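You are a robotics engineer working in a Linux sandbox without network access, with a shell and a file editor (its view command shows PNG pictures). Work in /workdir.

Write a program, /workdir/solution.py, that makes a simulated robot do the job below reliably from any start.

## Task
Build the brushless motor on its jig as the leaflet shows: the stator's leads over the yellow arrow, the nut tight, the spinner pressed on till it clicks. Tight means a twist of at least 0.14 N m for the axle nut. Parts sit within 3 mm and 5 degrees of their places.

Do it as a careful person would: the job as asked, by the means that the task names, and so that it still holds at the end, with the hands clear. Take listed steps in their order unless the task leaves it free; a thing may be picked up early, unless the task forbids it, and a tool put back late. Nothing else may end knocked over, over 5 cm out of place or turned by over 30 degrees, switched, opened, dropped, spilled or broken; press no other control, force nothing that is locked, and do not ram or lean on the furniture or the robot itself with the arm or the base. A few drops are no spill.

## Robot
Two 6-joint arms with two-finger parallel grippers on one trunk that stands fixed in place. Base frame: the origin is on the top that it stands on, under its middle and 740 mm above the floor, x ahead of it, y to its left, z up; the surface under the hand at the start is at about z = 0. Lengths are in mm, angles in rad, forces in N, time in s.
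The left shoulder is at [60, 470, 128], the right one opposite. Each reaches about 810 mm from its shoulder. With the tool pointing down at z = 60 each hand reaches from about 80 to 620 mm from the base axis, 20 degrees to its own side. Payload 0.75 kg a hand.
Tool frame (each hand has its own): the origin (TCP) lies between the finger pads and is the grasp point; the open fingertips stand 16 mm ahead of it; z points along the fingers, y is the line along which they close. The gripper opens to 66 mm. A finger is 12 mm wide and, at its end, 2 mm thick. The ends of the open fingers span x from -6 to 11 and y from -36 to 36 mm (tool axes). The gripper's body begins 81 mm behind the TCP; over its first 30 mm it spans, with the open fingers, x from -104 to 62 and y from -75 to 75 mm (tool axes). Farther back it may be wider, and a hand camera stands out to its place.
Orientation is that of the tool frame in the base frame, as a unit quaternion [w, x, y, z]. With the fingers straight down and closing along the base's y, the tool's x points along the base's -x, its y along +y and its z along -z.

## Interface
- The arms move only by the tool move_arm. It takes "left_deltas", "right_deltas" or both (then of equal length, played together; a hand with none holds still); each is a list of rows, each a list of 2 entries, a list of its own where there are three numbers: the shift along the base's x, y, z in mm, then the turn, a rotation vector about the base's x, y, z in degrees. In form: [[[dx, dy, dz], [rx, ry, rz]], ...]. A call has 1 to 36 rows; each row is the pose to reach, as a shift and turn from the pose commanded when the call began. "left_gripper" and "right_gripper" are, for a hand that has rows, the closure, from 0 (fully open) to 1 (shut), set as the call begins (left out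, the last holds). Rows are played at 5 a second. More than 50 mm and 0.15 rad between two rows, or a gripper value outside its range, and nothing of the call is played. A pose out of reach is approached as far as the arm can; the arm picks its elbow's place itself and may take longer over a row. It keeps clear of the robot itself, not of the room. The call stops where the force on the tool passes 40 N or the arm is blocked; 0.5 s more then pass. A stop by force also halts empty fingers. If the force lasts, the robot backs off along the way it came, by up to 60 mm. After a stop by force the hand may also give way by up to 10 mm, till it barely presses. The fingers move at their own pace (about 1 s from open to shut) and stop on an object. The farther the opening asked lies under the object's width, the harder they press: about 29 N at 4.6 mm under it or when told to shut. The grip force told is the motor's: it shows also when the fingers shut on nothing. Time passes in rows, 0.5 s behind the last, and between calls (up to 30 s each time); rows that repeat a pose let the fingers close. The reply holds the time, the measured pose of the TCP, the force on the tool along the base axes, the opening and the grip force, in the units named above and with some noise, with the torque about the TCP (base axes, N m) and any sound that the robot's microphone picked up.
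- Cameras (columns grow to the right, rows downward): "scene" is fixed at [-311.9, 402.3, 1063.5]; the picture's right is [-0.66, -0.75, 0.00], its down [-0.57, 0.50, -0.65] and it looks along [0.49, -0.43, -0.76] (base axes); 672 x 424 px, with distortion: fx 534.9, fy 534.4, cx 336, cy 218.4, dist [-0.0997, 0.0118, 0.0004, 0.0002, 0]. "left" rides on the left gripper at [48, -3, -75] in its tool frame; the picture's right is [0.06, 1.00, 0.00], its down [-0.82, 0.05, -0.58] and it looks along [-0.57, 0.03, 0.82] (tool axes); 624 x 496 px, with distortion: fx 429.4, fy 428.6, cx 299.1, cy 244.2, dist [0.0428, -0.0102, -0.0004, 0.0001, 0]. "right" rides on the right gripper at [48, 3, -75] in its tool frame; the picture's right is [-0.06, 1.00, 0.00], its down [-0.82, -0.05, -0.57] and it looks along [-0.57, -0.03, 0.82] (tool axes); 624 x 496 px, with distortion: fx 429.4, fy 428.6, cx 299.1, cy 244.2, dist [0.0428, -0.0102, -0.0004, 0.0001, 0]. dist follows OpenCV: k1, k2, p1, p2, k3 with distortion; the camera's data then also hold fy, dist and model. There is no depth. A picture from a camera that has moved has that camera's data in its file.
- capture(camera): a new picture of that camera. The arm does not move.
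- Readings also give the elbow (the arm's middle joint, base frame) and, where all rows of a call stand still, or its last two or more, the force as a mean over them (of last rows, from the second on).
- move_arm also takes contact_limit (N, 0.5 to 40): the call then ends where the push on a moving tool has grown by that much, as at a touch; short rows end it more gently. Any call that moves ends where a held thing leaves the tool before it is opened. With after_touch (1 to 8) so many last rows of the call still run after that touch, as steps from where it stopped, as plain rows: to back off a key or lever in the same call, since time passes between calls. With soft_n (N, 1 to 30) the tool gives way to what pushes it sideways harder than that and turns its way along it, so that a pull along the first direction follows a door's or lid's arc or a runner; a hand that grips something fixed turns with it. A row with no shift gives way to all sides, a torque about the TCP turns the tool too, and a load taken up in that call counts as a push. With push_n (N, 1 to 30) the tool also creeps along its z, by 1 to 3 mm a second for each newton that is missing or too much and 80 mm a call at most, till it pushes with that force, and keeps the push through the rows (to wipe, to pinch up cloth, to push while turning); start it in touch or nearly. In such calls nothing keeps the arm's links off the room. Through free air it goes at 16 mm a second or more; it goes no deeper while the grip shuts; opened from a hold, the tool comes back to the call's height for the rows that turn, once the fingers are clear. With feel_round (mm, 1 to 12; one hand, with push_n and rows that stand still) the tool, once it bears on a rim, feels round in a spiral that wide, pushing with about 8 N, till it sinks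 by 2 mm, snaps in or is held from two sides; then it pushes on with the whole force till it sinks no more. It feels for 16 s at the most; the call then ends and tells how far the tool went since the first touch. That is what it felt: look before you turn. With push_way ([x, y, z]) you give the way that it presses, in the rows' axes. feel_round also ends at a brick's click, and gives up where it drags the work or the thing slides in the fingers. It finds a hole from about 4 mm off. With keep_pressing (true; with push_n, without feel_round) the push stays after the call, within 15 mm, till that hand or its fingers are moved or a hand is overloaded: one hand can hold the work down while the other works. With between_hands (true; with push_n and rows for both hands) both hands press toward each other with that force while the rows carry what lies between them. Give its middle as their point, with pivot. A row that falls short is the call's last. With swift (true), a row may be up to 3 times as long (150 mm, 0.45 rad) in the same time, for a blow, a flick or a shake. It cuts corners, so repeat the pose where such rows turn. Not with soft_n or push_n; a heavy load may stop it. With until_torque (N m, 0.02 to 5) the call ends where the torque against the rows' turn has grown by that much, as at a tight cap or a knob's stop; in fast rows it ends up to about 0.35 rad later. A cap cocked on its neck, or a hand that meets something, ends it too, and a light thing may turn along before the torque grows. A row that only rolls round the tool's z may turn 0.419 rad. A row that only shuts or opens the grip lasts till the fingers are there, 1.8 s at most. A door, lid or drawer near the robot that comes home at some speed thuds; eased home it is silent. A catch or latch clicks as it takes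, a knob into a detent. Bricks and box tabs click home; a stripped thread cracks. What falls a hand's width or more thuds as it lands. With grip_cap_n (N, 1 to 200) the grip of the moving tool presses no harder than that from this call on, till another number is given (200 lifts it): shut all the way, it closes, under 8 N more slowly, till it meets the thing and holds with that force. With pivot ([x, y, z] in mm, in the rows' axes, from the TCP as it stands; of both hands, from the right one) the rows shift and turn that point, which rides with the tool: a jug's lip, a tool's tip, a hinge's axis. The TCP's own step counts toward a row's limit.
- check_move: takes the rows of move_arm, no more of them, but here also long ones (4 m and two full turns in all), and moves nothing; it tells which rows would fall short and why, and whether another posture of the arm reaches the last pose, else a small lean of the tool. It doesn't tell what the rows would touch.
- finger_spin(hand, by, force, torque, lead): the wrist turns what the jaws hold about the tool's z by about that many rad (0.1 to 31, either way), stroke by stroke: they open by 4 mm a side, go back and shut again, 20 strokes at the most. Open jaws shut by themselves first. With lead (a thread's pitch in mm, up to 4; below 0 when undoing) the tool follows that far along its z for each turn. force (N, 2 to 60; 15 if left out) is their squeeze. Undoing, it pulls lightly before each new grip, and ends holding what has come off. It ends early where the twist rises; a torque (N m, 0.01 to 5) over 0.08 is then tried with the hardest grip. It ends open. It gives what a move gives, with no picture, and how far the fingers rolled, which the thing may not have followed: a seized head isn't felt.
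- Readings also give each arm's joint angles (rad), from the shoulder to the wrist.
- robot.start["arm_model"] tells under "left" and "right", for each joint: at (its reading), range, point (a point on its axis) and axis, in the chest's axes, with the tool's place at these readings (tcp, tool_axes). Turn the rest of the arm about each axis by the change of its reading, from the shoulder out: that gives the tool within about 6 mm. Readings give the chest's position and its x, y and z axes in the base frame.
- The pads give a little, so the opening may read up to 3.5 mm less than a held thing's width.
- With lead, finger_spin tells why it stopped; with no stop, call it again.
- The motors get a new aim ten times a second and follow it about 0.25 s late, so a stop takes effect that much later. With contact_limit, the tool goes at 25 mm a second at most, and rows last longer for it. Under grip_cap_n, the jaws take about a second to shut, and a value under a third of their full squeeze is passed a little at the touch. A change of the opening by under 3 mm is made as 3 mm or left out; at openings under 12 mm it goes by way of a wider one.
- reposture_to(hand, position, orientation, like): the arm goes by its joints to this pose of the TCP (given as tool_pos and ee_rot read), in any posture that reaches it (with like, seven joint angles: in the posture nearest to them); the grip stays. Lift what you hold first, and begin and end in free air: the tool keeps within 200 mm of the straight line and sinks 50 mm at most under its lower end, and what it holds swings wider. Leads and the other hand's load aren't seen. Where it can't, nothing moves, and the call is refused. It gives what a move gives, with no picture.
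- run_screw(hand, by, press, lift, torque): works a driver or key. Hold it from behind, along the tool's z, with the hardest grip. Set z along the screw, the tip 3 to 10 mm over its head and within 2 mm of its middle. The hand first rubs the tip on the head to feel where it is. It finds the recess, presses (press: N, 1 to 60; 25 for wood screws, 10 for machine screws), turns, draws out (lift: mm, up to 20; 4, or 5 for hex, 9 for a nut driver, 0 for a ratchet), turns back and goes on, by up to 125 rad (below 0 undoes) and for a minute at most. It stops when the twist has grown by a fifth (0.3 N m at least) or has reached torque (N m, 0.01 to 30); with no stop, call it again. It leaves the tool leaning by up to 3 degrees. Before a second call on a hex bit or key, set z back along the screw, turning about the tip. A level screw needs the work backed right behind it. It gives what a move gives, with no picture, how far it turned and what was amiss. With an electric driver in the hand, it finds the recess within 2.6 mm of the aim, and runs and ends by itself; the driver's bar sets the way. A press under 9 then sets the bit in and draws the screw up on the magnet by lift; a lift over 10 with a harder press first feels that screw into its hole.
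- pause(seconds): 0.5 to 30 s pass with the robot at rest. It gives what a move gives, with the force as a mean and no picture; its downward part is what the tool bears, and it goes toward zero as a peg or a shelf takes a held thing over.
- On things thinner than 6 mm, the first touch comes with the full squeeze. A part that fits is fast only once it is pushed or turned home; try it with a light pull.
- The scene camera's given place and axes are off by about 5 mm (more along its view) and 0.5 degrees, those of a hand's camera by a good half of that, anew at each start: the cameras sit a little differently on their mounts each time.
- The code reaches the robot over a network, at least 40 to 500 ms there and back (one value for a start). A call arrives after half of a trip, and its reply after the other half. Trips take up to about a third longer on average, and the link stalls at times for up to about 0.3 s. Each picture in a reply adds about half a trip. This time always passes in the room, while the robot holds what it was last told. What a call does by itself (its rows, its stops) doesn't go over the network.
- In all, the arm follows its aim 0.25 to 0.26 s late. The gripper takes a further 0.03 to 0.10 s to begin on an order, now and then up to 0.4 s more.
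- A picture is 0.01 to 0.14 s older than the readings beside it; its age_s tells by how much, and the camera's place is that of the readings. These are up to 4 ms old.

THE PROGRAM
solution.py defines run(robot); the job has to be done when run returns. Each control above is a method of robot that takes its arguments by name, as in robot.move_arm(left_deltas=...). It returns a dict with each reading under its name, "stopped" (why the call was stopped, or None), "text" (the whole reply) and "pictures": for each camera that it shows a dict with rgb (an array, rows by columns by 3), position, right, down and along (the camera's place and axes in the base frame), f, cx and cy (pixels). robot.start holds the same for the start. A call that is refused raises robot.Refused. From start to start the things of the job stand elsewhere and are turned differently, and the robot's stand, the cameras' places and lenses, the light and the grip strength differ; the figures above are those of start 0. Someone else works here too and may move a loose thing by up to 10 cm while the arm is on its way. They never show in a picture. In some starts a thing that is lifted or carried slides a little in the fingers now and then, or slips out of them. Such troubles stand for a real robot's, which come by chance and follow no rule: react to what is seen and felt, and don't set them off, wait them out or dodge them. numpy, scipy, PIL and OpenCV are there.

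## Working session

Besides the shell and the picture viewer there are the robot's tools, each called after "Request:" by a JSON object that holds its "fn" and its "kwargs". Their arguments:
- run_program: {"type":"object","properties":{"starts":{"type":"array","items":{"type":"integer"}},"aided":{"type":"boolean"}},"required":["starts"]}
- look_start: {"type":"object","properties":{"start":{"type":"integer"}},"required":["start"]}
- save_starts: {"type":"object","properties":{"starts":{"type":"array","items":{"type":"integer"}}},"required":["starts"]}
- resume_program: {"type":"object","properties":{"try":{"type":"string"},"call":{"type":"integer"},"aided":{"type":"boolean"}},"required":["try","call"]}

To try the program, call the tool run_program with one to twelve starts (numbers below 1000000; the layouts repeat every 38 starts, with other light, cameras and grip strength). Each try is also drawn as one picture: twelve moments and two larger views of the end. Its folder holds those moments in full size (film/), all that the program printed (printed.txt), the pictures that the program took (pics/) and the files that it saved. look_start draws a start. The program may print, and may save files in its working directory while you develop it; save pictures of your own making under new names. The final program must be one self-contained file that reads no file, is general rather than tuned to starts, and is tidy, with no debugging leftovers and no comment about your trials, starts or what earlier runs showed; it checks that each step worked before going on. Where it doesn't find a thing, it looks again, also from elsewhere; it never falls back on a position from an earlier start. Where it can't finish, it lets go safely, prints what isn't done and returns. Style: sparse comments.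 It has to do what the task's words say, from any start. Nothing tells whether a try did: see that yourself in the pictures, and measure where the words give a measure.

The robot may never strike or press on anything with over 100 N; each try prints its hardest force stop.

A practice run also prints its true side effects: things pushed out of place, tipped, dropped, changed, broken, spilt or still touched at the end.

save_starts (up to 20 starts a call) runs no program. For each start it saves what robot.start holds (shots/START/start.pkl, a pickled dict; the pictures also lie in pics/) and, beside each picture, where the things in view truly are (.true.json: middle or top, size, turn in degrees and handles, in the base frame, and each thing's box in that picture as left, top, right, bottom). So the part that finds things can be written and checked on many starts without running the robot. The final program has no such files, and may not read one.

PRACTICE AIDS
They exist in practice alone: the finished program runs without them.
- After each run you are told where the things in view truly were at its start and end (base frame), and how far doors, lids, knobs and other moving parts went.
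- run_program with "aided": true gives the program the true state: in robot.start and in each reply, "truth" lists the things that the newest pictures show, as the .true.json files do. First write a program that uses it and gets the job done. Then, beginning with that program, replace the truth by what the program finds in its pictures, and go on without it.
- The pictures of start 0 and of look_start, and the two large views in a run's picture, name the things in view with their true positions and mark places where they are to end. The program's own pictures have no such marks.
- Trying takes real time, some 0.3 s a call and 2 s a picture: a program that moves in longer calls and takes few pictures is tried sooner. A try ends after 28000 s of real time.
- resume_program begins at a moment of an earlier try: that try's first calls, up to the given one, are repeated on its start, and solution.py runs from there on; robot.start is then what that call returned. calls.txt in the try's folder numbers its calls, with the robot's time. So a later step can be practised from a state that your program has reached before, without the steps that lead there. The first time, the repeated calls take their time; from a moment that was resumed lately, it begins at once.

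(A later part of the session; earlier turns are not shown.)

```bash
cd /workdir; cat src/30* src/40* src/50*
```

```text
# ---------------------------------------------------------------- the jig
# Its frame stands on the table under the axle; the yellow arrow points along -x.

JIG_TOP, MOUNT_TOP, BOSS_TOP, AXLE_TOP = 20.0, 25.4, 43.0, 86.0


def jig_plate():
    edges = []
    for angle in np.arange(4) * np.pi / 2:
        edges.append(arc(23.9, MOUNT_TOP, 12, BLUE, angle - 0.5, angle + 0.5))
        u, v = heading(angle + np.pi / 4), heading(angle + 3 * np.pi / 4)
        for side in (v, -v):
            edge = side * 5.56 + Z * 24.4
            edges.append(line(u * 27 + edge, u * 39 + edge, 6, side, BLUE))
        edges.append(line(u * 41.86 - 3 * v + Z * 24.4, u * 41.86 + 3 * v + Z * 24.4, 4, u, BLUE))
        edges.append(arc(3.37, 26.0, 10, -BLUE, centre=u * 36.33))
    for s in (-1, 1):
        edges.append(line((50 * s, -54, JIG_TOP), (50 * s, 54, JIG_TOP), 20, X * s, DARK))
        edges.append(line((-44, 60 * s, JIG_TOP), (44, 60 * s, JIG_TOP), 20, Y * s, DARK))
    return np.concatenate(edges)


def jig_arrow():
    edges = [line((-33.7, -1, JIG_TOP), (-33.7, 1, JIG_TOP), 2, X, -BLUE)]
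    for s in (-1, 1):
        edges.append(line((-34.7, 1.9 * s, JIG_TOP), (-39, 1.9 * s, JIG_TOP), 3, Y * s, -BLUE))
        edges.append(line((-41.25, 3.42 * s, JIG_TOP), (-44.45, 0.85 * s, JIG_TOP), 3, Y * s - X, -BLUE))
    return np.concatenate(edges)


JIG_PLATE, JIG_ARROW = jig_plate(), jig_arrow()


def jig_shape(stack=()):
    """The jig's edges that show past the cylinders (radius, low, high) stacked on it."""
    def shape(eye):
        edges = turned_away(JIG_PLATE, eye, 0.15)
        if not stack:
            edges = np.concatenate([edges, JIG_ARROW])
        for radius, low, high in [(9.8, MOUNT_TOP, BOSS_TOP), (5, BOSS_TOP, AXLE_TOP), *stack]:
            edges = edges[~behind(edges[:, 0], eye, radius + 1, low, high)]
        extra = [] if stack else [flanks(9.8, 28, 38, 5, -BLUE, eye)]
        bare = max([50] + [high + 8 for _, _, high in stack])
        if bare < 72:
            extra.append(flanks(4.93, bare, 76, int(76 - bare) // 3, ANY, eye))
        return np.concatenate([edges, *extra])
    return shape


def spot_jig(picture, near, span, yaws, scales=(0.92, 1.0, 1.08)):
    """Finds the blue cross round a place; gives the jig's rough pose and how well it matched."""
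    blue = picture.rgb @ BLUE / (picture.rgb.mean(2) + 20)
    grid = np.arange(-span - 60, span + 61, 1.5)
    ground = np.stack(np.broadcast_arrays(near[0] + grid[:, None], near[1] + grid, MOUNT_TOP), -1)
    plan = sample((blue > 0.22).astype(np.float32), picture.project(ground))
    a, b = np.meshgrid(*[np.arange(-54, 55, 1.5)] * 2, indexing="ij")
    best = (0.0, np.eye(4))
    for scale in scales:
        for yaw in yaws:
            c, s = np.cos(yaw + np.pi / 4) / scale, np.sin(yaw + np.pi / 4) / scale
            u, v = abs(a * c + b * s), abs(b * c - a * s)
            r = np.hypot(u, v)
            cross = ((r < 24) | (np.maximum(u, v) < 42) & (np.minimum(u, v) < 5.5)) & (r > 10)
            match = cv2.matchTemplate(plan, cross.astype(np.float32), cv2.TM_CCOEFF_NORMED)
            i, j = np.unravel_index(match.argmax(), match.shape)
            if match[i, j] > best[0]:
                middle = picture.eye + (ground[i + 36, j + 36] - picture.eye) / scale
                best = (match[i, j], pose(rot(Z * yaw), middle - Z * MOUNT_TOP))
    return best[1], best[0]



# ---------------------------------------------------------------- the parts
# A part's frame lies in the middle of its foot, with z along its bore.

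def stator_coils():
    ends, sides = [], []
    for angle in (np.arange(12) + 0.5) * np.pi / 6:
        u, v = heading(angle), heading(angle + np.pi / 2)
        ends.append(line(u * 20.9 - 2 * v + Z * 17.7, u * 20.9 + 2 * v + Z * 17.7, 2, u, COPPER))
        ends.append(line(u * 13.75 - 2 * v + Z * 18, u * 13.75 + 2 * v + Z * 18, 2, -u, COPPER))
        for side in (v, -v):
            edge = side * 3.44 + Z * 17.7
            sides.append(line(u * 16 + edge, u * 19 + edge, 2, side, COPPER))
    return np.concatenate(ends), np.concatenate(sides)


COIL_ENDS, COIL_SIDES = stator_coils()
LEADS = np.concatenate([line((26, 5.77, 2.66), (35, 5.77, 2.66), 8, Y, BLUE),
                        line((26, -5.77, 2.66), (35, -5.77, 2.66), 8, -Y, RED)])


def leads_shape(eye):
    return LEADS[~behind(LEADS[:, 0], eye, 23.5, 0, 18)]


def stator_shape(eye):
    return np.concatenate([COIL_ENDS, turned_away(COIL_SIDES, eye), leads_shape(eye)])


def bearing_shape(eye):
    return np.concatenate([arc(11.23, 8, 36, RED), bore(7.48, 8, 24, RED)])


def spacer_shape(eye):
    return np.concatenate([outline([(8, 0), (8, 8.6)], BRASS, eye, 1.5),
                           turned_away(bore(5.2, 8.6, 20, BRASS), eye)])


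def bell_shape(eye):
    ring = arc(28.24, 19.2, 48, BLUE)
    return np.concatenate([ring[~behind(ring[:, 0], eye, 18, 19.2, 41)], bore(8.31, 41, 24, ANY),
                           turned_away(arc(16.47, 41, 36, ANY), eye, 0.05), flanks(16.47, 27, 38, 4, ANY, eye)])


def collar_shape(eye):
    return np.concatenate([outline([(11.02, 3.3), (11.02, 10)], RED, eye),
                           turned_away(bore(5.31, 10, 20, RED), eye)])


def nut_shape(eye):
    return outline([(12.03, 0), (12.03, 12.5)], DARK, eye)


def spinner_shape(eye):
    edges = outline([(19.8, 0), (19.5, 18.5), (18.1, 29.5), (13.3, 41.2), (6, 48.7), (0.5, 51.3)], ANY, eye, 2.5)
    return np.concatenate([edges, arc(16.8, 0, 36, DARK)]) if eye[2] < -25 else edges


class Part:
    """waist is the width that the fingers grip, tips how far over its foot they end, seat its foot's height."""

    def __init__(self, name, shape, radius, height, waist, tips, seat):
        self.name, self.shape, self.radius, self.height = name, shape, radius, height
        self.waist, self.tips, self.seat = waist, tips, seat
        self.middle = Z * height / 2
        self.bulk = [(radius, 0, height)]


STATOR = Part("stator", stator_shape, 23.5, 18, 46, 6.5, 25.4)
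LOWER_BEARING = Part("lower bearing", bearing_shape, 13, 8, 26, 2.5, 43)
SPACER = Part("spacer", spacer_shape, 8, 9, 16, 2.5, 51)
UPPER_BEARING = Part("upper bearing", bearing_shape, 13, 8, 26, 2.5, 60)
BELL = Part("rotor bell", bell_shape, 28.3, 41, 33, 25, 29.4)
COLLAR = Part("collar", collar_shape, 11, 10, 22, 4.2, 68.4)
NUT = Part("nut", nut_shape, 12.2, 13, 24, 3, 79)
SPINNER = Part("spinner", spinner_shape, 19.8, 51.3, 39, 7, 65)
BELL.bulk = [(28.3, 0, 20), (16.5, 20, 41)]
PARTS = [STATOR, LOWER_BEARING, SPACER, UPPER_BEARING, BELL, COLLAR, NUT, SPINNER]


def turned(T, part, angle):
    """A part's pose after a turn about the vertical through its middle."""
    middle = apply(T, part.middle)
    return pose(rot(Z * angle), middle) @ shift(-middle) @ T


def spun(T, count=24):
    return np.array([T @ pose(rot(Z * 2 * np.pi * k / count)) for k in range(count)])


def lead_signal(picture, T):
    """How plainly the blue, yellow and red leads show where a stator at T has them."""
    along, across, lead = np.meshgrid([27, 29.5, 32, 34.5], [-1.5, 0, 1.5], [3.85, 0, -3.85])
    pixels = picture.project(np.stack([along, across + lead, 0 * along + 3.5], -1), T)
    blue, yellow, red = np.moveaxis(sample(picture.rgb, pixels), 2, 0)
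    signal = np.minimum((blue - yellow) @ BLUE, (red - yellow) @ RED) / (yellow.mean(-1) + 20)
    return np.sort(signal * picture.shows(pixels).all(-1), 1)[:, -2].max()


def by_leads(picture, T):
    """Which of the twelve like turns of a stator its leads show; None if they are hidden."""
    poses = spun(T, 12)
    signals = [lead_signal(picture, S) for S in poses]
    return poses[np.argmax(signals)] if max(signals) > 0.5 else None


def recognise(picture, part, T, span, rise, lean):
    """The best fit of a part within span mm sideways of T; its height and lean may be about so far off."""
    if part in (NUT, COLLAR, SPACER):
        lean = 0.015  # Their outlines do not tell a lean.
    angles = {STATOR: (0, 0.17, -0.17), SPINNER: (0, 0.15, -0.15)}.get(part, [0])
    starts = [T] + [best_shift(picture, part.shape, turned(T, part, angle), span)[1] for angle in angles]
    level = T[:3, :3].T @ np.diag([4, 4, rise])
    slack = [*norm(level), lean, lean, 0.15 if part is STATOR else 1e-3]

    def best(poses):
        return most_hits(Fit([picture], part.shape, S, slack, (7, 5, 3, 2, 2)) for S in poses)

    fit = best(starts)
    if fit.quality < 0.8 and lean > 0.02:
        leant = [nudged(T, [0, 0, 0, *heading(angle) * 1.2 * lean]) for angle in np.arange(6) * np.pi / 3]
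        fit = best([fit.pose] + [best_shift(picture, part.shape, turned(S, part, angle), span)[1]
                                 for S in leant for angle in angles])
    if part is STATOR:
        led = by_leads(picture, fit.pose)
        if led is not None:
            fit = Fit([picture], part.shape, led, slack, (3, 2, 2))
        fit.leads_seen = led is not None
    return fit

# ---------------------------------------------------------------- an arm

JOINTS = [0, 1, 3, 4, 5, 6]
DEAD_BAND = np.array([3.5, 11, 10, 3.5, 4.5, 6]) / 1000
# Joint offsets, sag, the camera's seat (shift, turn) and the shoulder's seat (shift, tilt).
FLAWS = np.array([0.05] * 6 + [0.02] * 6 + [1, 1, 1] + [0.006] * 3 + [15, 15, 3, 0.003, 0.003])


class Chain:
    def __init__(self, start, side):
        model, chest = start["arm_model"][side], np.array(start["chest position"])
        self.rest = np.array(model["at"])[JOINTS]
        self.low, self.high = np.array(model["range"])[JOINTS].T
        self.high[0] = 1.39  # Turned farther inward, the arm would meet the trunk.
        self.points = np.array(model["point"])[JOINTS] + chest
        self.axes = unit(np.array(model["axis"])[JOINTS])
        self.tip = pose(orthonormal(np.array(model["tool_axes"]).T), model["tcp"] + chest)
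        self.shoulder = self.points[1]
        straight, J = self.solve(np.r_[self.rest[:3], 0, 0, 0])
        self.signs = np.sign((straight[:3, :3].T @ J[3:])[[2, 1, 2], [3, 4, 5]])

    def solve(self, q):
        """The tool's pose and Jacobian."""
        R, t, axes, points = np.eye(3), np.zeros(3), [], []
        for axis, point, turn in zip(self.axes, self.points, q - self.rest):
            axes.append(R @ axis)
            points.append(R @ point + t)
            R = R @ rot(axis * turn)
            t = points[-1] - R @ point
        T = pose(R, t) @ self.tip
        return T, np.r_[np.cross(axes, T[:3, 3] - points).T, np.array(axes).T]

    def forward(self, q):
        return self.solve(q)[0]

    def refine(self, T, q):
        for _ in range(8):
            now, J = self.solve(q)
            miss = np.r_[T[:3, 3] - now[:3, 3], rotvec(T[:3, :3] @ now[:3, :3].T)]
            step = np.linalg.lstsq(J, miss, rcond=1e-6)[0]
            q = q + step / max(1, abs(step).max() / 0.3)
            if abs(step).max() < 1e-4:
                break
        return q

    def inverse(self, T):
        """Joints for a pose, with the elbow up and the wrist bent down; None if out of reach."""
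        elbow, wrist = self.points[2], self.points[4]
        upper, fore = norm(elbow - self.shoulder), norm(wrist - elbow)
        goal = apply(T @ inv(self.tip), wrist) - self.shoulder
        if not 130 < norm(goal) < upper + fore - 7 or self.off_base(T) < 180:
            return None

        def angles(v):
            d = norm(v)
            lift = np.arcsin(v[2] / d) + np.arccos((upper ** 2 + d * d - fore ** 2) / (2 * upper * d))
            bend = np.arccos((upper ** 2 + fore ** 2 - d * d) / (2 * upper * fore))
            return np.array([azimuth(v) * self.axes[0, 2], -lift, -bend])

        q = self.rest.copy()
        q[:3] += angles(goal) - angles(wrist - self.shoulder)
        q[0] = wrap(q[0])
        q[3:] = 0
        R = self.forward(q)[:3, :3].T @ T[:3, :3]
        q[3:] = np.arctan2(R[1, 2], R[0, 2]), np.arccos(np.clip(R[2, 2], -1, 1)), np.arctan2(R[2, 1], -R[2, 0])
        q[3:] *= self.signs
        if (q < self.low + 0.05).any() or (q > self.high - 0.05).any() or not self.tucked_in(q, 8):
            return None
        return q

    def tucked_in(self, q, margin=0):
        """Whether the elbow keeps off any wall beside or behind the arm."""
        turns = q - self.rest
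        elbow = rot(self.axes[0] * turns[0]) @ rot(self.axes[1] * turns[1]) @ (self.points[2] - self.shoulder)
        return elbow[1] * np.sign(self.shoulder[1]) < 70 - margin and elbow[0] > margin - 180

    def off_base(self, T):
        return norm(apply(T, -Z * 90) - self.shoulder + Z * 78)

    def at_ease(self, q):
        """Whether there is room left for small corrections round these joint angles."""
        return (q[4] > 0.3 and q[2] > 0.65 and (q > self.low + 0.13).all() and (q < self.high - 0.09).all()
                and self.off_base(self.forward(q)) > 190)


def finger_shape(width):
    edges = []
    for s in (-1, 1):
        y = s * (width / 2 + 0.1)
        edges += [line((7.2, y, 16), (0.1, y, 16), 6, -s * Y, DARK),
                  line((-1.73, y, 14), (-9.75, y, -34), 14, -s * Y - X, DARK),
                  line((9.03, y + 2.05 * s, 14.5), (11.78, y + 6.67 * s, 2), 10, X + Z, DARK)]
    return lambda eye: np.concatenate(edges)


class Hand:
    """One arm. Its poses are true ones: the readings corrected by what its camera saw of the jig."""

    def __init__(self, robot, side):
        self.robot, self.side = robot, side
        self.chain = Chain(robot.start, side)
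        self.bias, self.first, self.pairs, self.sounds = np.zeros(3), np.eye(3), [], ""
        self.note(robot.start)
        self.first = self.read[:3, :3]
        # The hand starts out told to point straight down, and sags a little from there.
        sag = rotvec(DOWN @ self.first.T) * (slant(self.read) < 0.05)
        self.aim = self.q + DEAD_BAND * (np.linalg.pinv(self.chain.solve(self.q)[1][3:5] * DEAD_BAND) @ sag[:2])
        self.lag = np.array([-DEAD_BAND, DEAD_BAND])
        self.mount = inv(self.read) @ Picture(robot.start["pictures"][side]).told
        self.seat = self.mount
        self.flaws = np.zeros(len(FLAWS))
        self.sights = []
        self.part = self.held = None

    def note(self, reply):
        self.reply = reply
        w, *xyz = reply[self.side + "_ee_rot"]
        self.read = pose(Rotation.from_quat([*xyz, w]).as_matrix(), reply[self.side + "_tool_pos"])
        unbiased = shift(self.bias - self.read[:3, :3] @ self.first.T @ self.bias) @ self.read
        self.q = self.chain.refine(unbiased, np.array(reply[self.side + "_joint angles"])[JOINTS])
        self.width = reply[self.side + "_width"]
        self.force = np.array(reply[self.side + "_wrist_force"])
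        self.moment = reply[self.side + "_moment"][2]
        self.sounds += str(reply.get("heard", ""))

    def camera(self, q, flaws=None):
        f = self.flaws if flaws is None else flaws
        load = -self.chain.solve(q)[1][2] / 400
        base = pose(rot([f[21], f[22], 0]), f[18:21])
        return base @ self.chain.forward(q + f[:6] + f[6:12] * load) @ nudged(self.seat, f[12:18])

    def tool(self, q=None):
        return self.camera(self.q if q is None else q) @ inv(self.seat)

    def joints(self, T):
        read = T
        for _ in range(3):
            q = self.chain.inverse(read)
            if q is None:
                return None
            read = T @ inv(self.tool(q)) @ self.chain.forward(q)
        return self.chain.inverse(read)

    def look(self):
        picture = Picture(self.robot.capture(camera=self.side)["pictures"][self.side])
        tool = picture.told @ inv(self.mount)
        # The camera's and the tool's readings differ by a constant shift.
        self.pairs.append(np.c_[np.eye(3) - self.read[:3, :3] @ self.first.T, tool[:3, 3] - self.read[:3, 3]])
        rows = np.concatenate(self.pairs + [0.3 * np.eye(3, 4)])
        self.bias = np.linalg.lstsq(rows[:, :3], rows[:, 3], rcond=None)[0]
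        self.q = picture.q = self.chain.refine(tool, self.q)
        picture.pose = self.camera(picture.q)
        corners = np.array([[8.7, 0, 16], [-1.4, 0, 16], [8.7, 1.5, 16], [-12.5, 0, -50], [20, 20, -35],
                            [20, 70, -35], [-12.5, 70, -50]]) + Y * self.width / 2
        for s in (-1, 1):
            picture.hide(picture.lens(apply(inv(self.seat), corners * [1, s, 1])))
        return picture

    def find_fingers(self, pictures):
        """Learns where the camera really sits from where it sees the open fingers."""
        views = [copy.copy(picture) for picture in pictures]
        for view in views:
            view.pose, view.free = np.eye(4), np.ones_like(view.free)
        fits = [Fit(views, finger_shape(66), inv(self.mount), [3, 3, 4, 0.007, 0.007, 0.007], (14, 8, 4, 2, 2),
                    inv(self.mount) @ shift([x, y, 0])) for x in (-3, 3) for y in (-4, 0, 4)]
        best = max(fits, key=lambda fit: fit.hits)
        if best.quality > 0.6:
            self.seat = inv(best.pose)
        return best.quality > 0.6

    def learn(self, picture=None, jig=None, fit=None):
        """Works out the arm's flaws, with a new sight of the jig if there is one."""
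        if picture:
            play = np.diag([0.25] * 3 + [0.0012] * 3) ** 2
            spread = 4 * np.linalg.inv(fit.info + 1e-6 * np.eye(6)) + play
            weight = np.linalg.inv(np.linalg.cholesky(spread))
            self.sights.append((picture.q, inv(picture.pose) @ fit.pose, jig, weight))

        def misses(z):
            seen = [weight @ offset(T, inv(self.camera(q, z * FLAWS)) @ jig) for q, T, jig, weight in self.sights]
            return np.concatenate([z, *seen])

        self.flaws = FLAWS * least_squares(misses, self.flaws / FLAWS, method="lm", ftol=1e-4, xtol=1e-4).x

    def rows(self, aims):
        start = self.chain.forward(self.aim)
        return [[(T[:3, 3] - start[:3, 3]).round(3).tolist(),
                 np.degrees(rotvec(T[:3, :3] @ start[:3, :3].T)).round(4).tolist()]
                for T in map(self.chain.forward, aims)]

    def allowed(self, path):
        """Whether the robot can follow a path of joint poses without meeting itself."""
        picks = np.unique(np.linspace(0, len(path) - 1, 30).round().astype(int))
        try:
            reply = self.robot.check_move(**{self.side + "_deltas": self.rows(np.array(path)[picks])})
        except self.robot.Refused:
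            return False
        return not any("fall short" in key for key in reply)

    def play(self, aims, **options):
        """Sends joint aims as rows; tells whether they were all played."""
        self.note(self.robot.move_arm(**{self.side + "_deltas": self.rows(aims)}, **options))
        done = not self.reply["stopped"] and not any("out of reach" in key for key in self.reply)
        self.aim = np.array(aims[-1] if done else self.q)
        if self.part and (self.width < self.part.waist - 8 or "left the tool" in str(self.reply["stopped"])):
            part, self.part = self.part, None
            raise Trouble(f"the {part.name} slipped out of the hand")
        return done

    def roll(self, end, **options):
        """Turns the last joint alone."""
        angles = np.linspace(self.aim[5], end, int(abs(end - self.aim[5]) / 0.13) + 2)[1:]
        aims = [np.r_[self.aim[:5], angle] for angle in angles]
        return all(self.play(aims[first:first + 36], **options) for first in range(0, len(aims), 36))

    def grip(self, width, **options):
        self.play([self.aim] * 2, **{self.side + "_gripper": float(np.clip(1 - width / 66, 0, 1))}, **options)

    def between(self, a, b, step=28):
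        """Joint poses that lead from one to another in rows of allowed length."""
        poses = [self.chain.forward(a + (b - a) * k / 4) for k in range(5)]
        moves = np.array([offset(A, B) for A, B in zip(poses, poses[1:])])
        count = int(4 * max(norm(moves[:, :3]).max() / step, norm(moves[:, 3:]).max() / 0.1)) + 1
        return [a + (b - a) * k / count for k in range(1, count + 1)]

    def straight(self, A, B, step=6):
        """Joint poses along a straight line; None if part of it is out of reach."""
        move = offset(A, B)
        count = int(max(norm(move[:3]) / step, norm(move[3:]) / 0.05)) + 1
        path = [self.joints(nudged(A, move * k / count)) for k in range(1, count + 1)]
        if any(q is None for q in path) or abs(np.diff([path[0], *path], axis=0)).max() > 0.3:
            return None
        return path

    def slide(self, T, step=6, **options):
        path = self.straight(self.tool(), T, step)
        if path is None or abs(path[0] - self.q).max() > 0.3:
            return False
        return self.follow(path, **options)

    def follow(self, path, **options):
        """Goes through joint poses, leading each joint by the lag that its friction causes."""
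        path = np.array([self.q, *path])
        ways = np.clip(np.diff(path, axis=0) / 0.001, -1, 1)
        aims = path[1:] + self.lag.mean(0) + ways * (self.lag[1] - self.lag[0]) / 2
        for first in range(0, len(aims), 30):
            if not self.play(aims[first:first + 30], **options):
                return False
        for j in np.flatnonzero((abs(ways[-1]) == 1) & (abs(path[-1] - path[-5:][0]) > 0.006)):
            self.lag[:, j] += 0.6 * (self.aim[j] - self.q[j] - self.lag[int(ways[-1, j] > 0), j])
        return True

    def settle(self, T, sideways=0.5, upright=1.0, angle=0.015, point=(0, 0, 0), tries=14):
        """Nudges the sticking joints till the tool, or a point on it, is where T puts it."""
        scale = np.array([sideways, sideways, upright, angle, angle, 1.5 * angle])
        for _ in range(tries):
            now = self.tool()
            miss = np.r_[apply(T, point) - apply(now, point), rotvec(T[:3, :3] @ now[:3, :3].T)] / scale
            if max(norm(miss[:2]), abs(miss[2]), norm(miss[3:5]), abs(miss[5])) < 1:
                return True
            J = self.chain.solve(self.q)[1]
            J[:3] += np.cross(J[3:].T, now[:3, :3] @ point).T
            step = cheapest_step(J / scale[:, None], miss)
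            step /= max(1, abs(step).max() / 0.03)
            way, before = (step > 0).astype(int), self.q
            lead = np.where(step == 0, np.clip(self.aim - before, *(self.lag + [[1], [-1]] * DEAD_BAND * 0.6)),
                            self.lag[way, range(6)])
            if not self.play([before + step + lead]) or norm(self.force) > 17:
                return False
            for j in np.flatnonzero(step):
                change = self.aim[j] - self.q[j] - self.lag[way[j], j]
                if abs(self.q[j] - before[j]) < 0.001:
                    change = np.sign(step[j]) * max(0.001, 0.2 * DEAD_BAND[j], 0.6 * abs(step[j]))
                else:
                    change *= 0.6
                self.lag[way[j], j] += change
                self.lag[1 - way[j], j] += 0.4 * change
            half = np.clip((self.lag[1] - self.lag[0]) / 2, 0.6 * DEAD_BAND, 1.6 * DEAD_BAND)
            self.lag = self.lag.mean(0) + [-half, half]
        return False


def cheapest_step(J, miss):
    """The joint step that best removes a miss, moving few joints, as each lands with some scatter."""
    best = (np.inf, None)
    for choice in range(1, 64):
        used = (choice >> np.arange(6)) % 2 == 1
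        step = np.zeros(6)
        step[used] = np.linalg.lstsq(J[:, used], miss, rcond=None)[0]
        scatter = np.where(abs(step) > 0.003, 0.0015, 0.0025) * used
        cost = ((miss - J @ step) ** 2).sum() + ((J * scatter) ** 2).sum()
        if cost < best[0]:
            best = (cost, step)
    return best[1]
```

```bash
cd /workdir; cat src/60* src/62* src/63*
```

```text
# ---------------------------------------------------------------- keeping clear

RIGHT_SHOULDER = np.array([60, -470])
BOARD_TOP, BOARD_HALF = 12.0, np.array([90, 95])
# The pegs on the two boards, as (x, y, radius, top).
STATOR_PEGS = [(-55, -55, 7, 26), (50, -55, 7, 26), (50, 40, 5, 26), (-35, 40, 16.5, 16.5), (-35, 40, 9, 27)]
ROTOR_PEGS = [(-45, -55, 5, 25), (50, -55, 3.5, 17)]


class Solid:
    """A box, or a cylinder along z, between two corners in some frame."""

    def __init__(self, T, low, high, turned=False):
        low, high = np.array(low, float), np.array(high, float)
        self.into, self.half, self.turned = inv(T @ shift((low + high) / 2)), (high - low) / 2, turned

    def cover(self, picture):
        """Hides this solid in a picture."""
        points = lattice(-self.half, self.half, max(20, self.half.max() / 6))
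        if self.turned:
            points[:, :2] *= np.minimum(1, self.half[0] / (norm(points[:, :2]) + 1e-9))[:, None]
        seen = apply(inv(self.into @ picture.pose), points)
        if (seen[:, 2] > 10).any():
            picture.hide(picture.lens(seen[seen[:, 2] > 10]))

    def distance(self, points):
        local = abs(apply(self.into, points))
        gaps = local - self.half
        if self.turned:
            gaps = np.stack([norm(local[..., :2]) - self.half[0], gaps[..., 2]], -1)
        return norm(np.maximum(gaps, 0)) + np.minimum(gaps.max(-1), 0)


def cylinder(T, radius, low, high):
    return Solid(T, (-radius, -radius, low), (radius, radius, high), True)


def part_solids(part, T):
    leads = [Solid(T, (20, -6, 0), (44, 6, 5))] if part is STATOR else []
    return [cylinder(T, *size) for size in part.bulk] + leads


@functools.lru_cache
def gripper_balls(width):
    """Balls (x, y, z, radius) that cover the gripper, in the tool's frame."""
    balls = []
    for depth in (0, 3, 7, 12, 18, 25, 33, 42, 52, 63, 74):
        front, thick = 8.7 + 0.22 * depth + max(0, depth - 40) * 0.7, 1.8 + 0.37 * min(depth, 55)
        points = lattice((-1.4 - 0.167 * depth, 0, 0), (front, thick, 0), 5 + depth / 5)
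        for s in (-1, 1):
            balls.append(np.c_[(points + [0, width / 2, 16 - depth]) * [1, s, 1], np.full(len(points), depth / 25)])
    for low, high, step in [((-22, -72, -108), (29, 72, -84), 19), ((32, -12, -93), (60, 12, -70), 14),
                            ((-103, -24, -152), (-20, 24, -103), 25)]:
        points = lattice(low, high, step)
        balls.append(np.c_[points, np.full(len(points), 8)])
    balls.append([[0, 0, z, 48] for z in (-150, -180, -210)])
    return np.concatenate(balls)


def load_balls(part, held):
    rings = [arc(r, z, 12, ANY)[:, 0] for r in (part.radius, part.radius / 2) for z in (0, part.height / 2)]
    points = np.concatenate(rings + [[Z * part.height]] + ([[X * 33, X * 44]] if part is STATOR else []))
    return np.c_[apply(held, points), np.zeros(len(points))]


class Room:
    """What stands about, as lists of solids under names."""

    def __init__(self):
        base = np.eye(4)
        self.tops = {}
        self.solids = {
            "table": [Solid(base, (-2000, -2000, -100), (2000, 2000, 0))],
            "robot": [cylinder(base, 60, 0, 600)]
            + [cylinder(shift([60, y, 0]), r, 0, z) for y in (-470, 470) for r, z in ((105, 22), (65, 150))]}

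    def set_jig(self, T, stack):
        self.tops["jig"] = (T, (50, 60), JIG_TOP + 2)
        self.solids["jig"] = [Solid(T, (-50, -60, 0), (50, 60, JIG_TOP)), cylinder(T, 42, 0, 26)]
        self.solids["axle"] = [cylinder(T, *size) for size in [(9.8, 20, BOSS_TOP), (5, 20, AXLE_TOP), *stack]]
        if stack:
            self.solids["axle"].append(Solid(T, (-44, -6, STATOR.seat), (-20, 6, STATOR.seat + 5)))

    def set_leaflet(self, T):
        self.solids["leaflet"] = [Solid(T, (-3, -212, -4), (12, 212, 300)),
                                  Solid(T @ inv(LEAFLET_LEAN), (90, -212, 0), (195, 212, 130))]

    def set_walls(self, front, right):
        self.solids["walls"] = [Solid(np.eye(4), (-2000, -2000, 0), (2000, right, 2000)),
                                Solid(np.eye(4), (front, -2000, 0), (2000, 2000, 2000))]

    def add_board(self, T):
        self.tops[len(self.tops)] = (T, BOARD_HALF, BOARD_TOP)
        self.solids.setdefault("boards", []).append(Solid(T, (*-BOARD_HALF, 0), (*BOARD_HALF, BOARD_TOP)))
        self.solids.setdefault("rails", []).append(Solid(T, (-90, 87, 0), (90, 95, 34)))

    def add_pegs(self, T, pegs):
        self.solids.setdefault("pegs", []).extend(cylinder(T @ shift([x, y, 0]), r, 0, z) for x, y, r, z in pegs)

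    def cover(self, picture, names):
        for name in names:
            for solid in self.solids.get(name, []):
                solid.cover(picture)

    def ground(self, points, margin=0):
        """The height of what lies under points; NaN within a margin of a step."""
        heights = np.zeros(np.shape(points)[:-1])
        for T, half, top in self.tops.values():
            outside = (abs(apply(inv(T), points)[..., :2]) - half).max(-1)
            heights += np.where(abs(outside) < margin, np.nan, top * (outside < 0))
        return heights

    def gaps(self, poses, balls, skip=()):
        """The gap to each solid at each pose."""
        poses = np.reshape(poses, (-1, 4, 4))
        points = balls[:, :3] @ poses[:, :3, :3].transpose(0, 2, 1) + poses[:, None, :3, 3]
        solids = [solid for name, group in self.solids.items() if name not in skip for solid in group]
        return np.array([(solid.distance(points) - balls[:, 3]).min(1) for solid in solids]).T

    def crowding(self, poses, balls, skip=(), room=8):
        """A cost for each pose that grows as things come near, and is infinite where they touch."""
        gaps = self.gaps(poses, balls, skip)
        return np.where(gaps.min(1) < 0.3, np.inf, (np.maximum(1 - gaps / room, 0) ** 2).sum(1))


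# ---------------------------------------------------------------- finding the fixtures

def by_arrow(picture, T):
    """Which of the four like turns of the jig's cross its arrow shows."""
    def yellowness(S):
        arrow, beside = (sample(picture.rgb, picture.project([[-41, y, JIG_TOP] for y in ys], S)).mean(0)
                         for ys in ((-1, 0, 1), (-11, 11)))
        return (beside - arrow) @ BLUE
    return max(spun(T, 4), key=yellowness)


def find_jig(picture):
    """The jig's pose in the scene picture; None if it does not show."""
    spots = [spot_jig(picture, P, 60, np.arange(9) * np.pi / 18, [1]) for P in lattice((180, -300, 0), (420, 60, 0), 120)]
    fit = most_hits(Fit([picture], jig_shape(), S, [5, 5, 0.01, 1e-4, 1e-4, 0.1], (3, 2, 2))
                    for T, _ in sorted(spots, key=lambda spot: -spot[1])[:6] for S in spun(T, 4))
    say("jig", fit.hits, fit.quality) #dev
    return fit.pose if fit.quality > 0.5 else None


# The leaflet's frame lies in the middle of its lower edge, with z up its face.
LEAFLET_LEAN = pose(rot(Y * 0.52), Z * 4)
LEAFLET = np.concatenate([line((0, -205, 0), (0, 205, 0), 40, -Z, WHITE),
                          line((0, -205, 297), (0, 205, 297), 30, Z, WHITE)]
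                         + [line((0, 210 * s, 5), (0, 210 * s, 292), 25, Y * s, WHITE) for s in (-1, 1)])


def find_leaflet(picture, jig):
    score, T = highest(best_shift(picture, lambda eye: LEAFLET, pose(rot(Z * yaw), jig[:3, 3] + P) @ LEAFLET_LEAN, 40)
                       for P in lattice((120, -160, 0), (280, 160, 0), 80) for yaw in np.arange(-0.3, 0.31, 0.03))
    say("leaflet", score) #dev
    return Fit([picture], lambda eye: LEAFLET, T, [8, 8, 1, 0.003, 0.005, 0.02], (4, 3, 2)).pose


PLAN = np.stack(np.meshgrid(np.arange(0, 800, 2.0), np.arange(-800, 400, 2.0), BOARD_TOP, indexing="ij"), -1)[:, :, 0]


def wood_plan(pictures):
    """A plan of the table: 1 where things are the colour of wood, -1 where not, 0 where unseen."""
    layers = []
    for picture in pictures:
        warmth = cv2.GaussianBlur(picture.rgb @ np.float32(WOOD) / (picture.rgb.mean(2) + 20), (0, 0), 1.5)
        pixels, rays = picture.project(PLAN), picture.eye - PLAN
        seen = picture.shows(pixels) & (rays[..., 2] > 0.5 * norm(rays))
        layers.append((sample(warmth, pixels), seen / norm(rays) ** 2))
    values = np.concatenate([warmth[weight > 0] for warmth, weight in layers])
    table = np.percentile(values, 30)
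    votes = sum(np.clip((warmth - table - 0.2) / 0.1, -1, 1) * weight for warmth, weight in layers)
    return np.float32(votes / (sum(weight for _, weight in layers) + 1e-9))


def table_reach(plan, positions):
    """Where along a plan's rows the table ends; the first position if it cannot be seen to."""
    steps = (plan[4:] - plan[:-4] > 1.3).sum(1)
    return positions[steps.argmax() + 2 if steps.max() > 25 else 0]


def board_shape(eye):
    """A board's outline; its rail runs along +y."""
    edges = []
    for out, reach, length, top in ((X, 90, 80, 12), (-X, 90, 80, 12), (-Y, 95, 85, 12), (Y, 95, 85, 34)):
        middle, along = out * reach + Z * top * (eye @ out < reach), np.cross(Z, out) * length
        edges.append(line(middle - along, middle + along, 24, out, WOOD))
    return np.concatenate(edges + [line((-85, 87, 34), (85, 87, 34), 24, -Y, ANY)])


def find_boards(pictures, plan):
    a, b = np.meshgrid(*[np.arange(-150, 151, 2.0)] * 2, indexing="ij")
    yaws, matches = np.arange(30) * np.pi / 60, []
    for yaw in yaws:
        size = np.maximum(abs(a * np.cos(yaw) + b * np.sin(yaw)), abs(b * np.cos(yaw) - a * np.sin(yaw)))
        pattern = np.float32((size < 92) * (0.3 + (size > 78)) - 1.0 * (size > 96) * (size < 110))
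        matches.append(cv2.filter2D(plan, -1, pattern / abs(pattern).sum(), borderType=cv2.BORDER_CONSTANT))
    matches, boards = np.array(matches), []
    for _ in range(2):
        k, i, j = np.unravel_index(matches.argmax(), matches.shape)
        T = pose(rot(Z * yaws[k]), PLAN[i, j] * [1, 1, 0])
        views = [picture for picture in pictures if norm((picture.eye - T[:3, 3])[:2]) < 280]
        fits = [Fit(views, board_shape, S, [6, 6, 1, 0.005, 0.005, 0.05], (12, 8, 5, 3, 3)) for S in spun(T, 4)]
        say("board", matches.max(), [(f.hits, round(float(f.quality), 2)) for f in fits]) #dev
        if matches.max() > 0.45:
            boards.append(most_hits(fits).pose)
        matches[:, norm(PLAN - PLAN[i, j]) < 160] = 0
    return boards


# ---------------------------------------------------------------- finding the parts

def resting(part, tip, yaw):
    """A part tipped toward a heading, with its lowest point at z = 0 and its middle over the origin."""
    lowest = part.height / 2 * abs(np.cos(tip)) + part.radius * np.sin(tip)
    return pose(rot(heading(yaw + np.pi / 2) * tip), Z * lowest) @ shift(-part.middle)


def usual_rests(part):
    if part is SPINNER:
        return [resting(part, np.pi / 2, yaw) for yaw in np.arange(16) * np.pi / 8]
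    return [pose(rot(Z * yaw)) for yaw in ((0, 0.17, 0.35) if part is STATOR else (0,))]


def odd_rests(part):
    if part is SPINNER:
        return [np.eye(4)] + [resting(part, 1.95, yaw) for yaw in np.arange(16) * np.pi / 8]
    return [resting(part, 0.3, yaw) @ T for yaw in np.arange(6) * np.pi / 3 for T in usual_rests(part)]


def best_views(pictures, point, radius, count):
    """The pictures that show a place best."""
    ranked = []
    for picture in pictures:
        ray = picture.eye - point
        shown = picture.shows(picture.project(point + radius * heading(np.arange(8) * np.pi / 4))).mean()
        if shown > 0.6 and ray[2] > 0.55 * norm(ray):
            ranked.append((shown ** 2 * ray[2] / norm(ray) ** 2, picture))
    return [picture for _, picture in sorted(ranked, key=lambda view: -view[0])[:count]]


def is_plain(picture, point, span):
    pixels = picture.project(point + lattice((-span, -span, 0), (span, span, 0), 2))
    return (abs(sample(np.abs(picture.slopes(ANY)), pixels)) * picture.shows(pixels) > 5).sum() < 12


def is_vacant(room, part, T):
    middle = np.array([[*apply(T, part.middle), 0]])
    return room.gaps(np.eye(4), middle, ["table", "boards", "rails", "pegs", "jig", part]).min() > 4


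def scan(pictures, room, part, rests, tiles):
    """The likeliest poses of a part among tiles of the table, apart from each other and from known things."""
    found = []
    for P in tiles:
        P = P + Z * room.ground(P)
        for picture in best_views(pictures, P, 25, 3):
            if not is_plain(picture, P + Z * 10, 40):
                found += [best_shift(picture, part.shape, shift(P) @ T, 36) for T in rests]
    chosen = []
    for score, T in sorted(found, key=lambda candidate: -candidate[0]):
        if score < 0.12 or len(chosen) == 7:
            break
        if all(norm(apply(T - S, part.middle)) > 18 for S in chosen) and is_vacant(room, part, T):
            chosen.append(T)
    return chosen


def confirm(pictures, part, T):
    """How well a part near T shows in the pictures together, and its pose."""
    views = best_views(pictures, apply(T, part.middle), part.radius, 4)
    if not views:
        return 0, T
    first = most_hits(recognise(picture, part, T, 10, 6, 0.15) for picture in views)
    ray = unit(first.eye - first.pose[:3, 3])
    slack = [8, 8, 8, *first.slack[3:]]
    T = most_hits(Fit(views, part.shape, shift(ray * step) @ first.pose, slack, (6, 4, 3, 2))
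                  for step in (-9, 0, 9, 18)).pose
    if part is STATOR:
        T = max(spun(T, 12), key=lambda S: max(lead_signal(picture, S) for picture in views))
    fits = [Fit([picture], part.shape, T, [1.5, 1.5, 1, 0.01, 0.01, 0.01], (4, 3, 2)) for picture in views]
    return sum(fit.hits for fit in fits) / (sum(fit.visible for fit in fits) + 20), T


def find_part(pictures, room, part, tiles, mistaken):
    """The best score and pose for a part; places where it was sought in vain count for less."""
    found = [(0, None)]
    for rests in (usual_rests, odd_rests):
        for T in scan(pictures, room, part, rests(part), tiles):
            score, T = confirm(pictures, part, T)
            if is_vacant(room, part, T):
                found.append((score - 0.15 * sum(norm(T[:3, 3] - P) < 20 for P in mistaken), T))
        if highest(found)[0] > 0.7:
            break
    say("find", part.name, [(round(float(v), 2), apply(T, part.middle).round()) for v, T in sorted(found[1:], key=lambda f: -f[0])[:3]]) #dev
    return highest(found)


def on_axle(pictures, part, seat):
    """The best fit of a part anywhere on the axle; the pictures are posed in the jig's frame."""
    top = seat[2, 3] + part.height
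    views = [picture.without(np.eye(4), 5, top + 3, AXLE_TOP) if top < AXLE_TOP - 3 else picture for picture in pictures]
    lean = 0.015 if part in (NUT, COLLAR, SPACER) else 0.05
    slack = [1.5, 1.5, 3, lean, lean, 0.1 if part is STATOR else 1e-3]
    fit = Fit(views, part.shape, seat, slack, (6, 4, 3, 2, 2))
    if fit.quality < 0.75:
        starts = [recognise(view, part, shift(Z * up) @ seat, 4, 5, 0.2).pose for view in views for up in (6, 15, 28)]
        fit = most_hits([fit] + [Fit(views, part.shape, T, slack, (5, 3, 2, 2)) for T in starts if norm(T[:2, 3]) < 8])
    if part is STATOR:
        fit.pose = max(spun(fit.pose, 12), key=lambda S: max(lead_signal(view, S) for view in views))
    return fit
```

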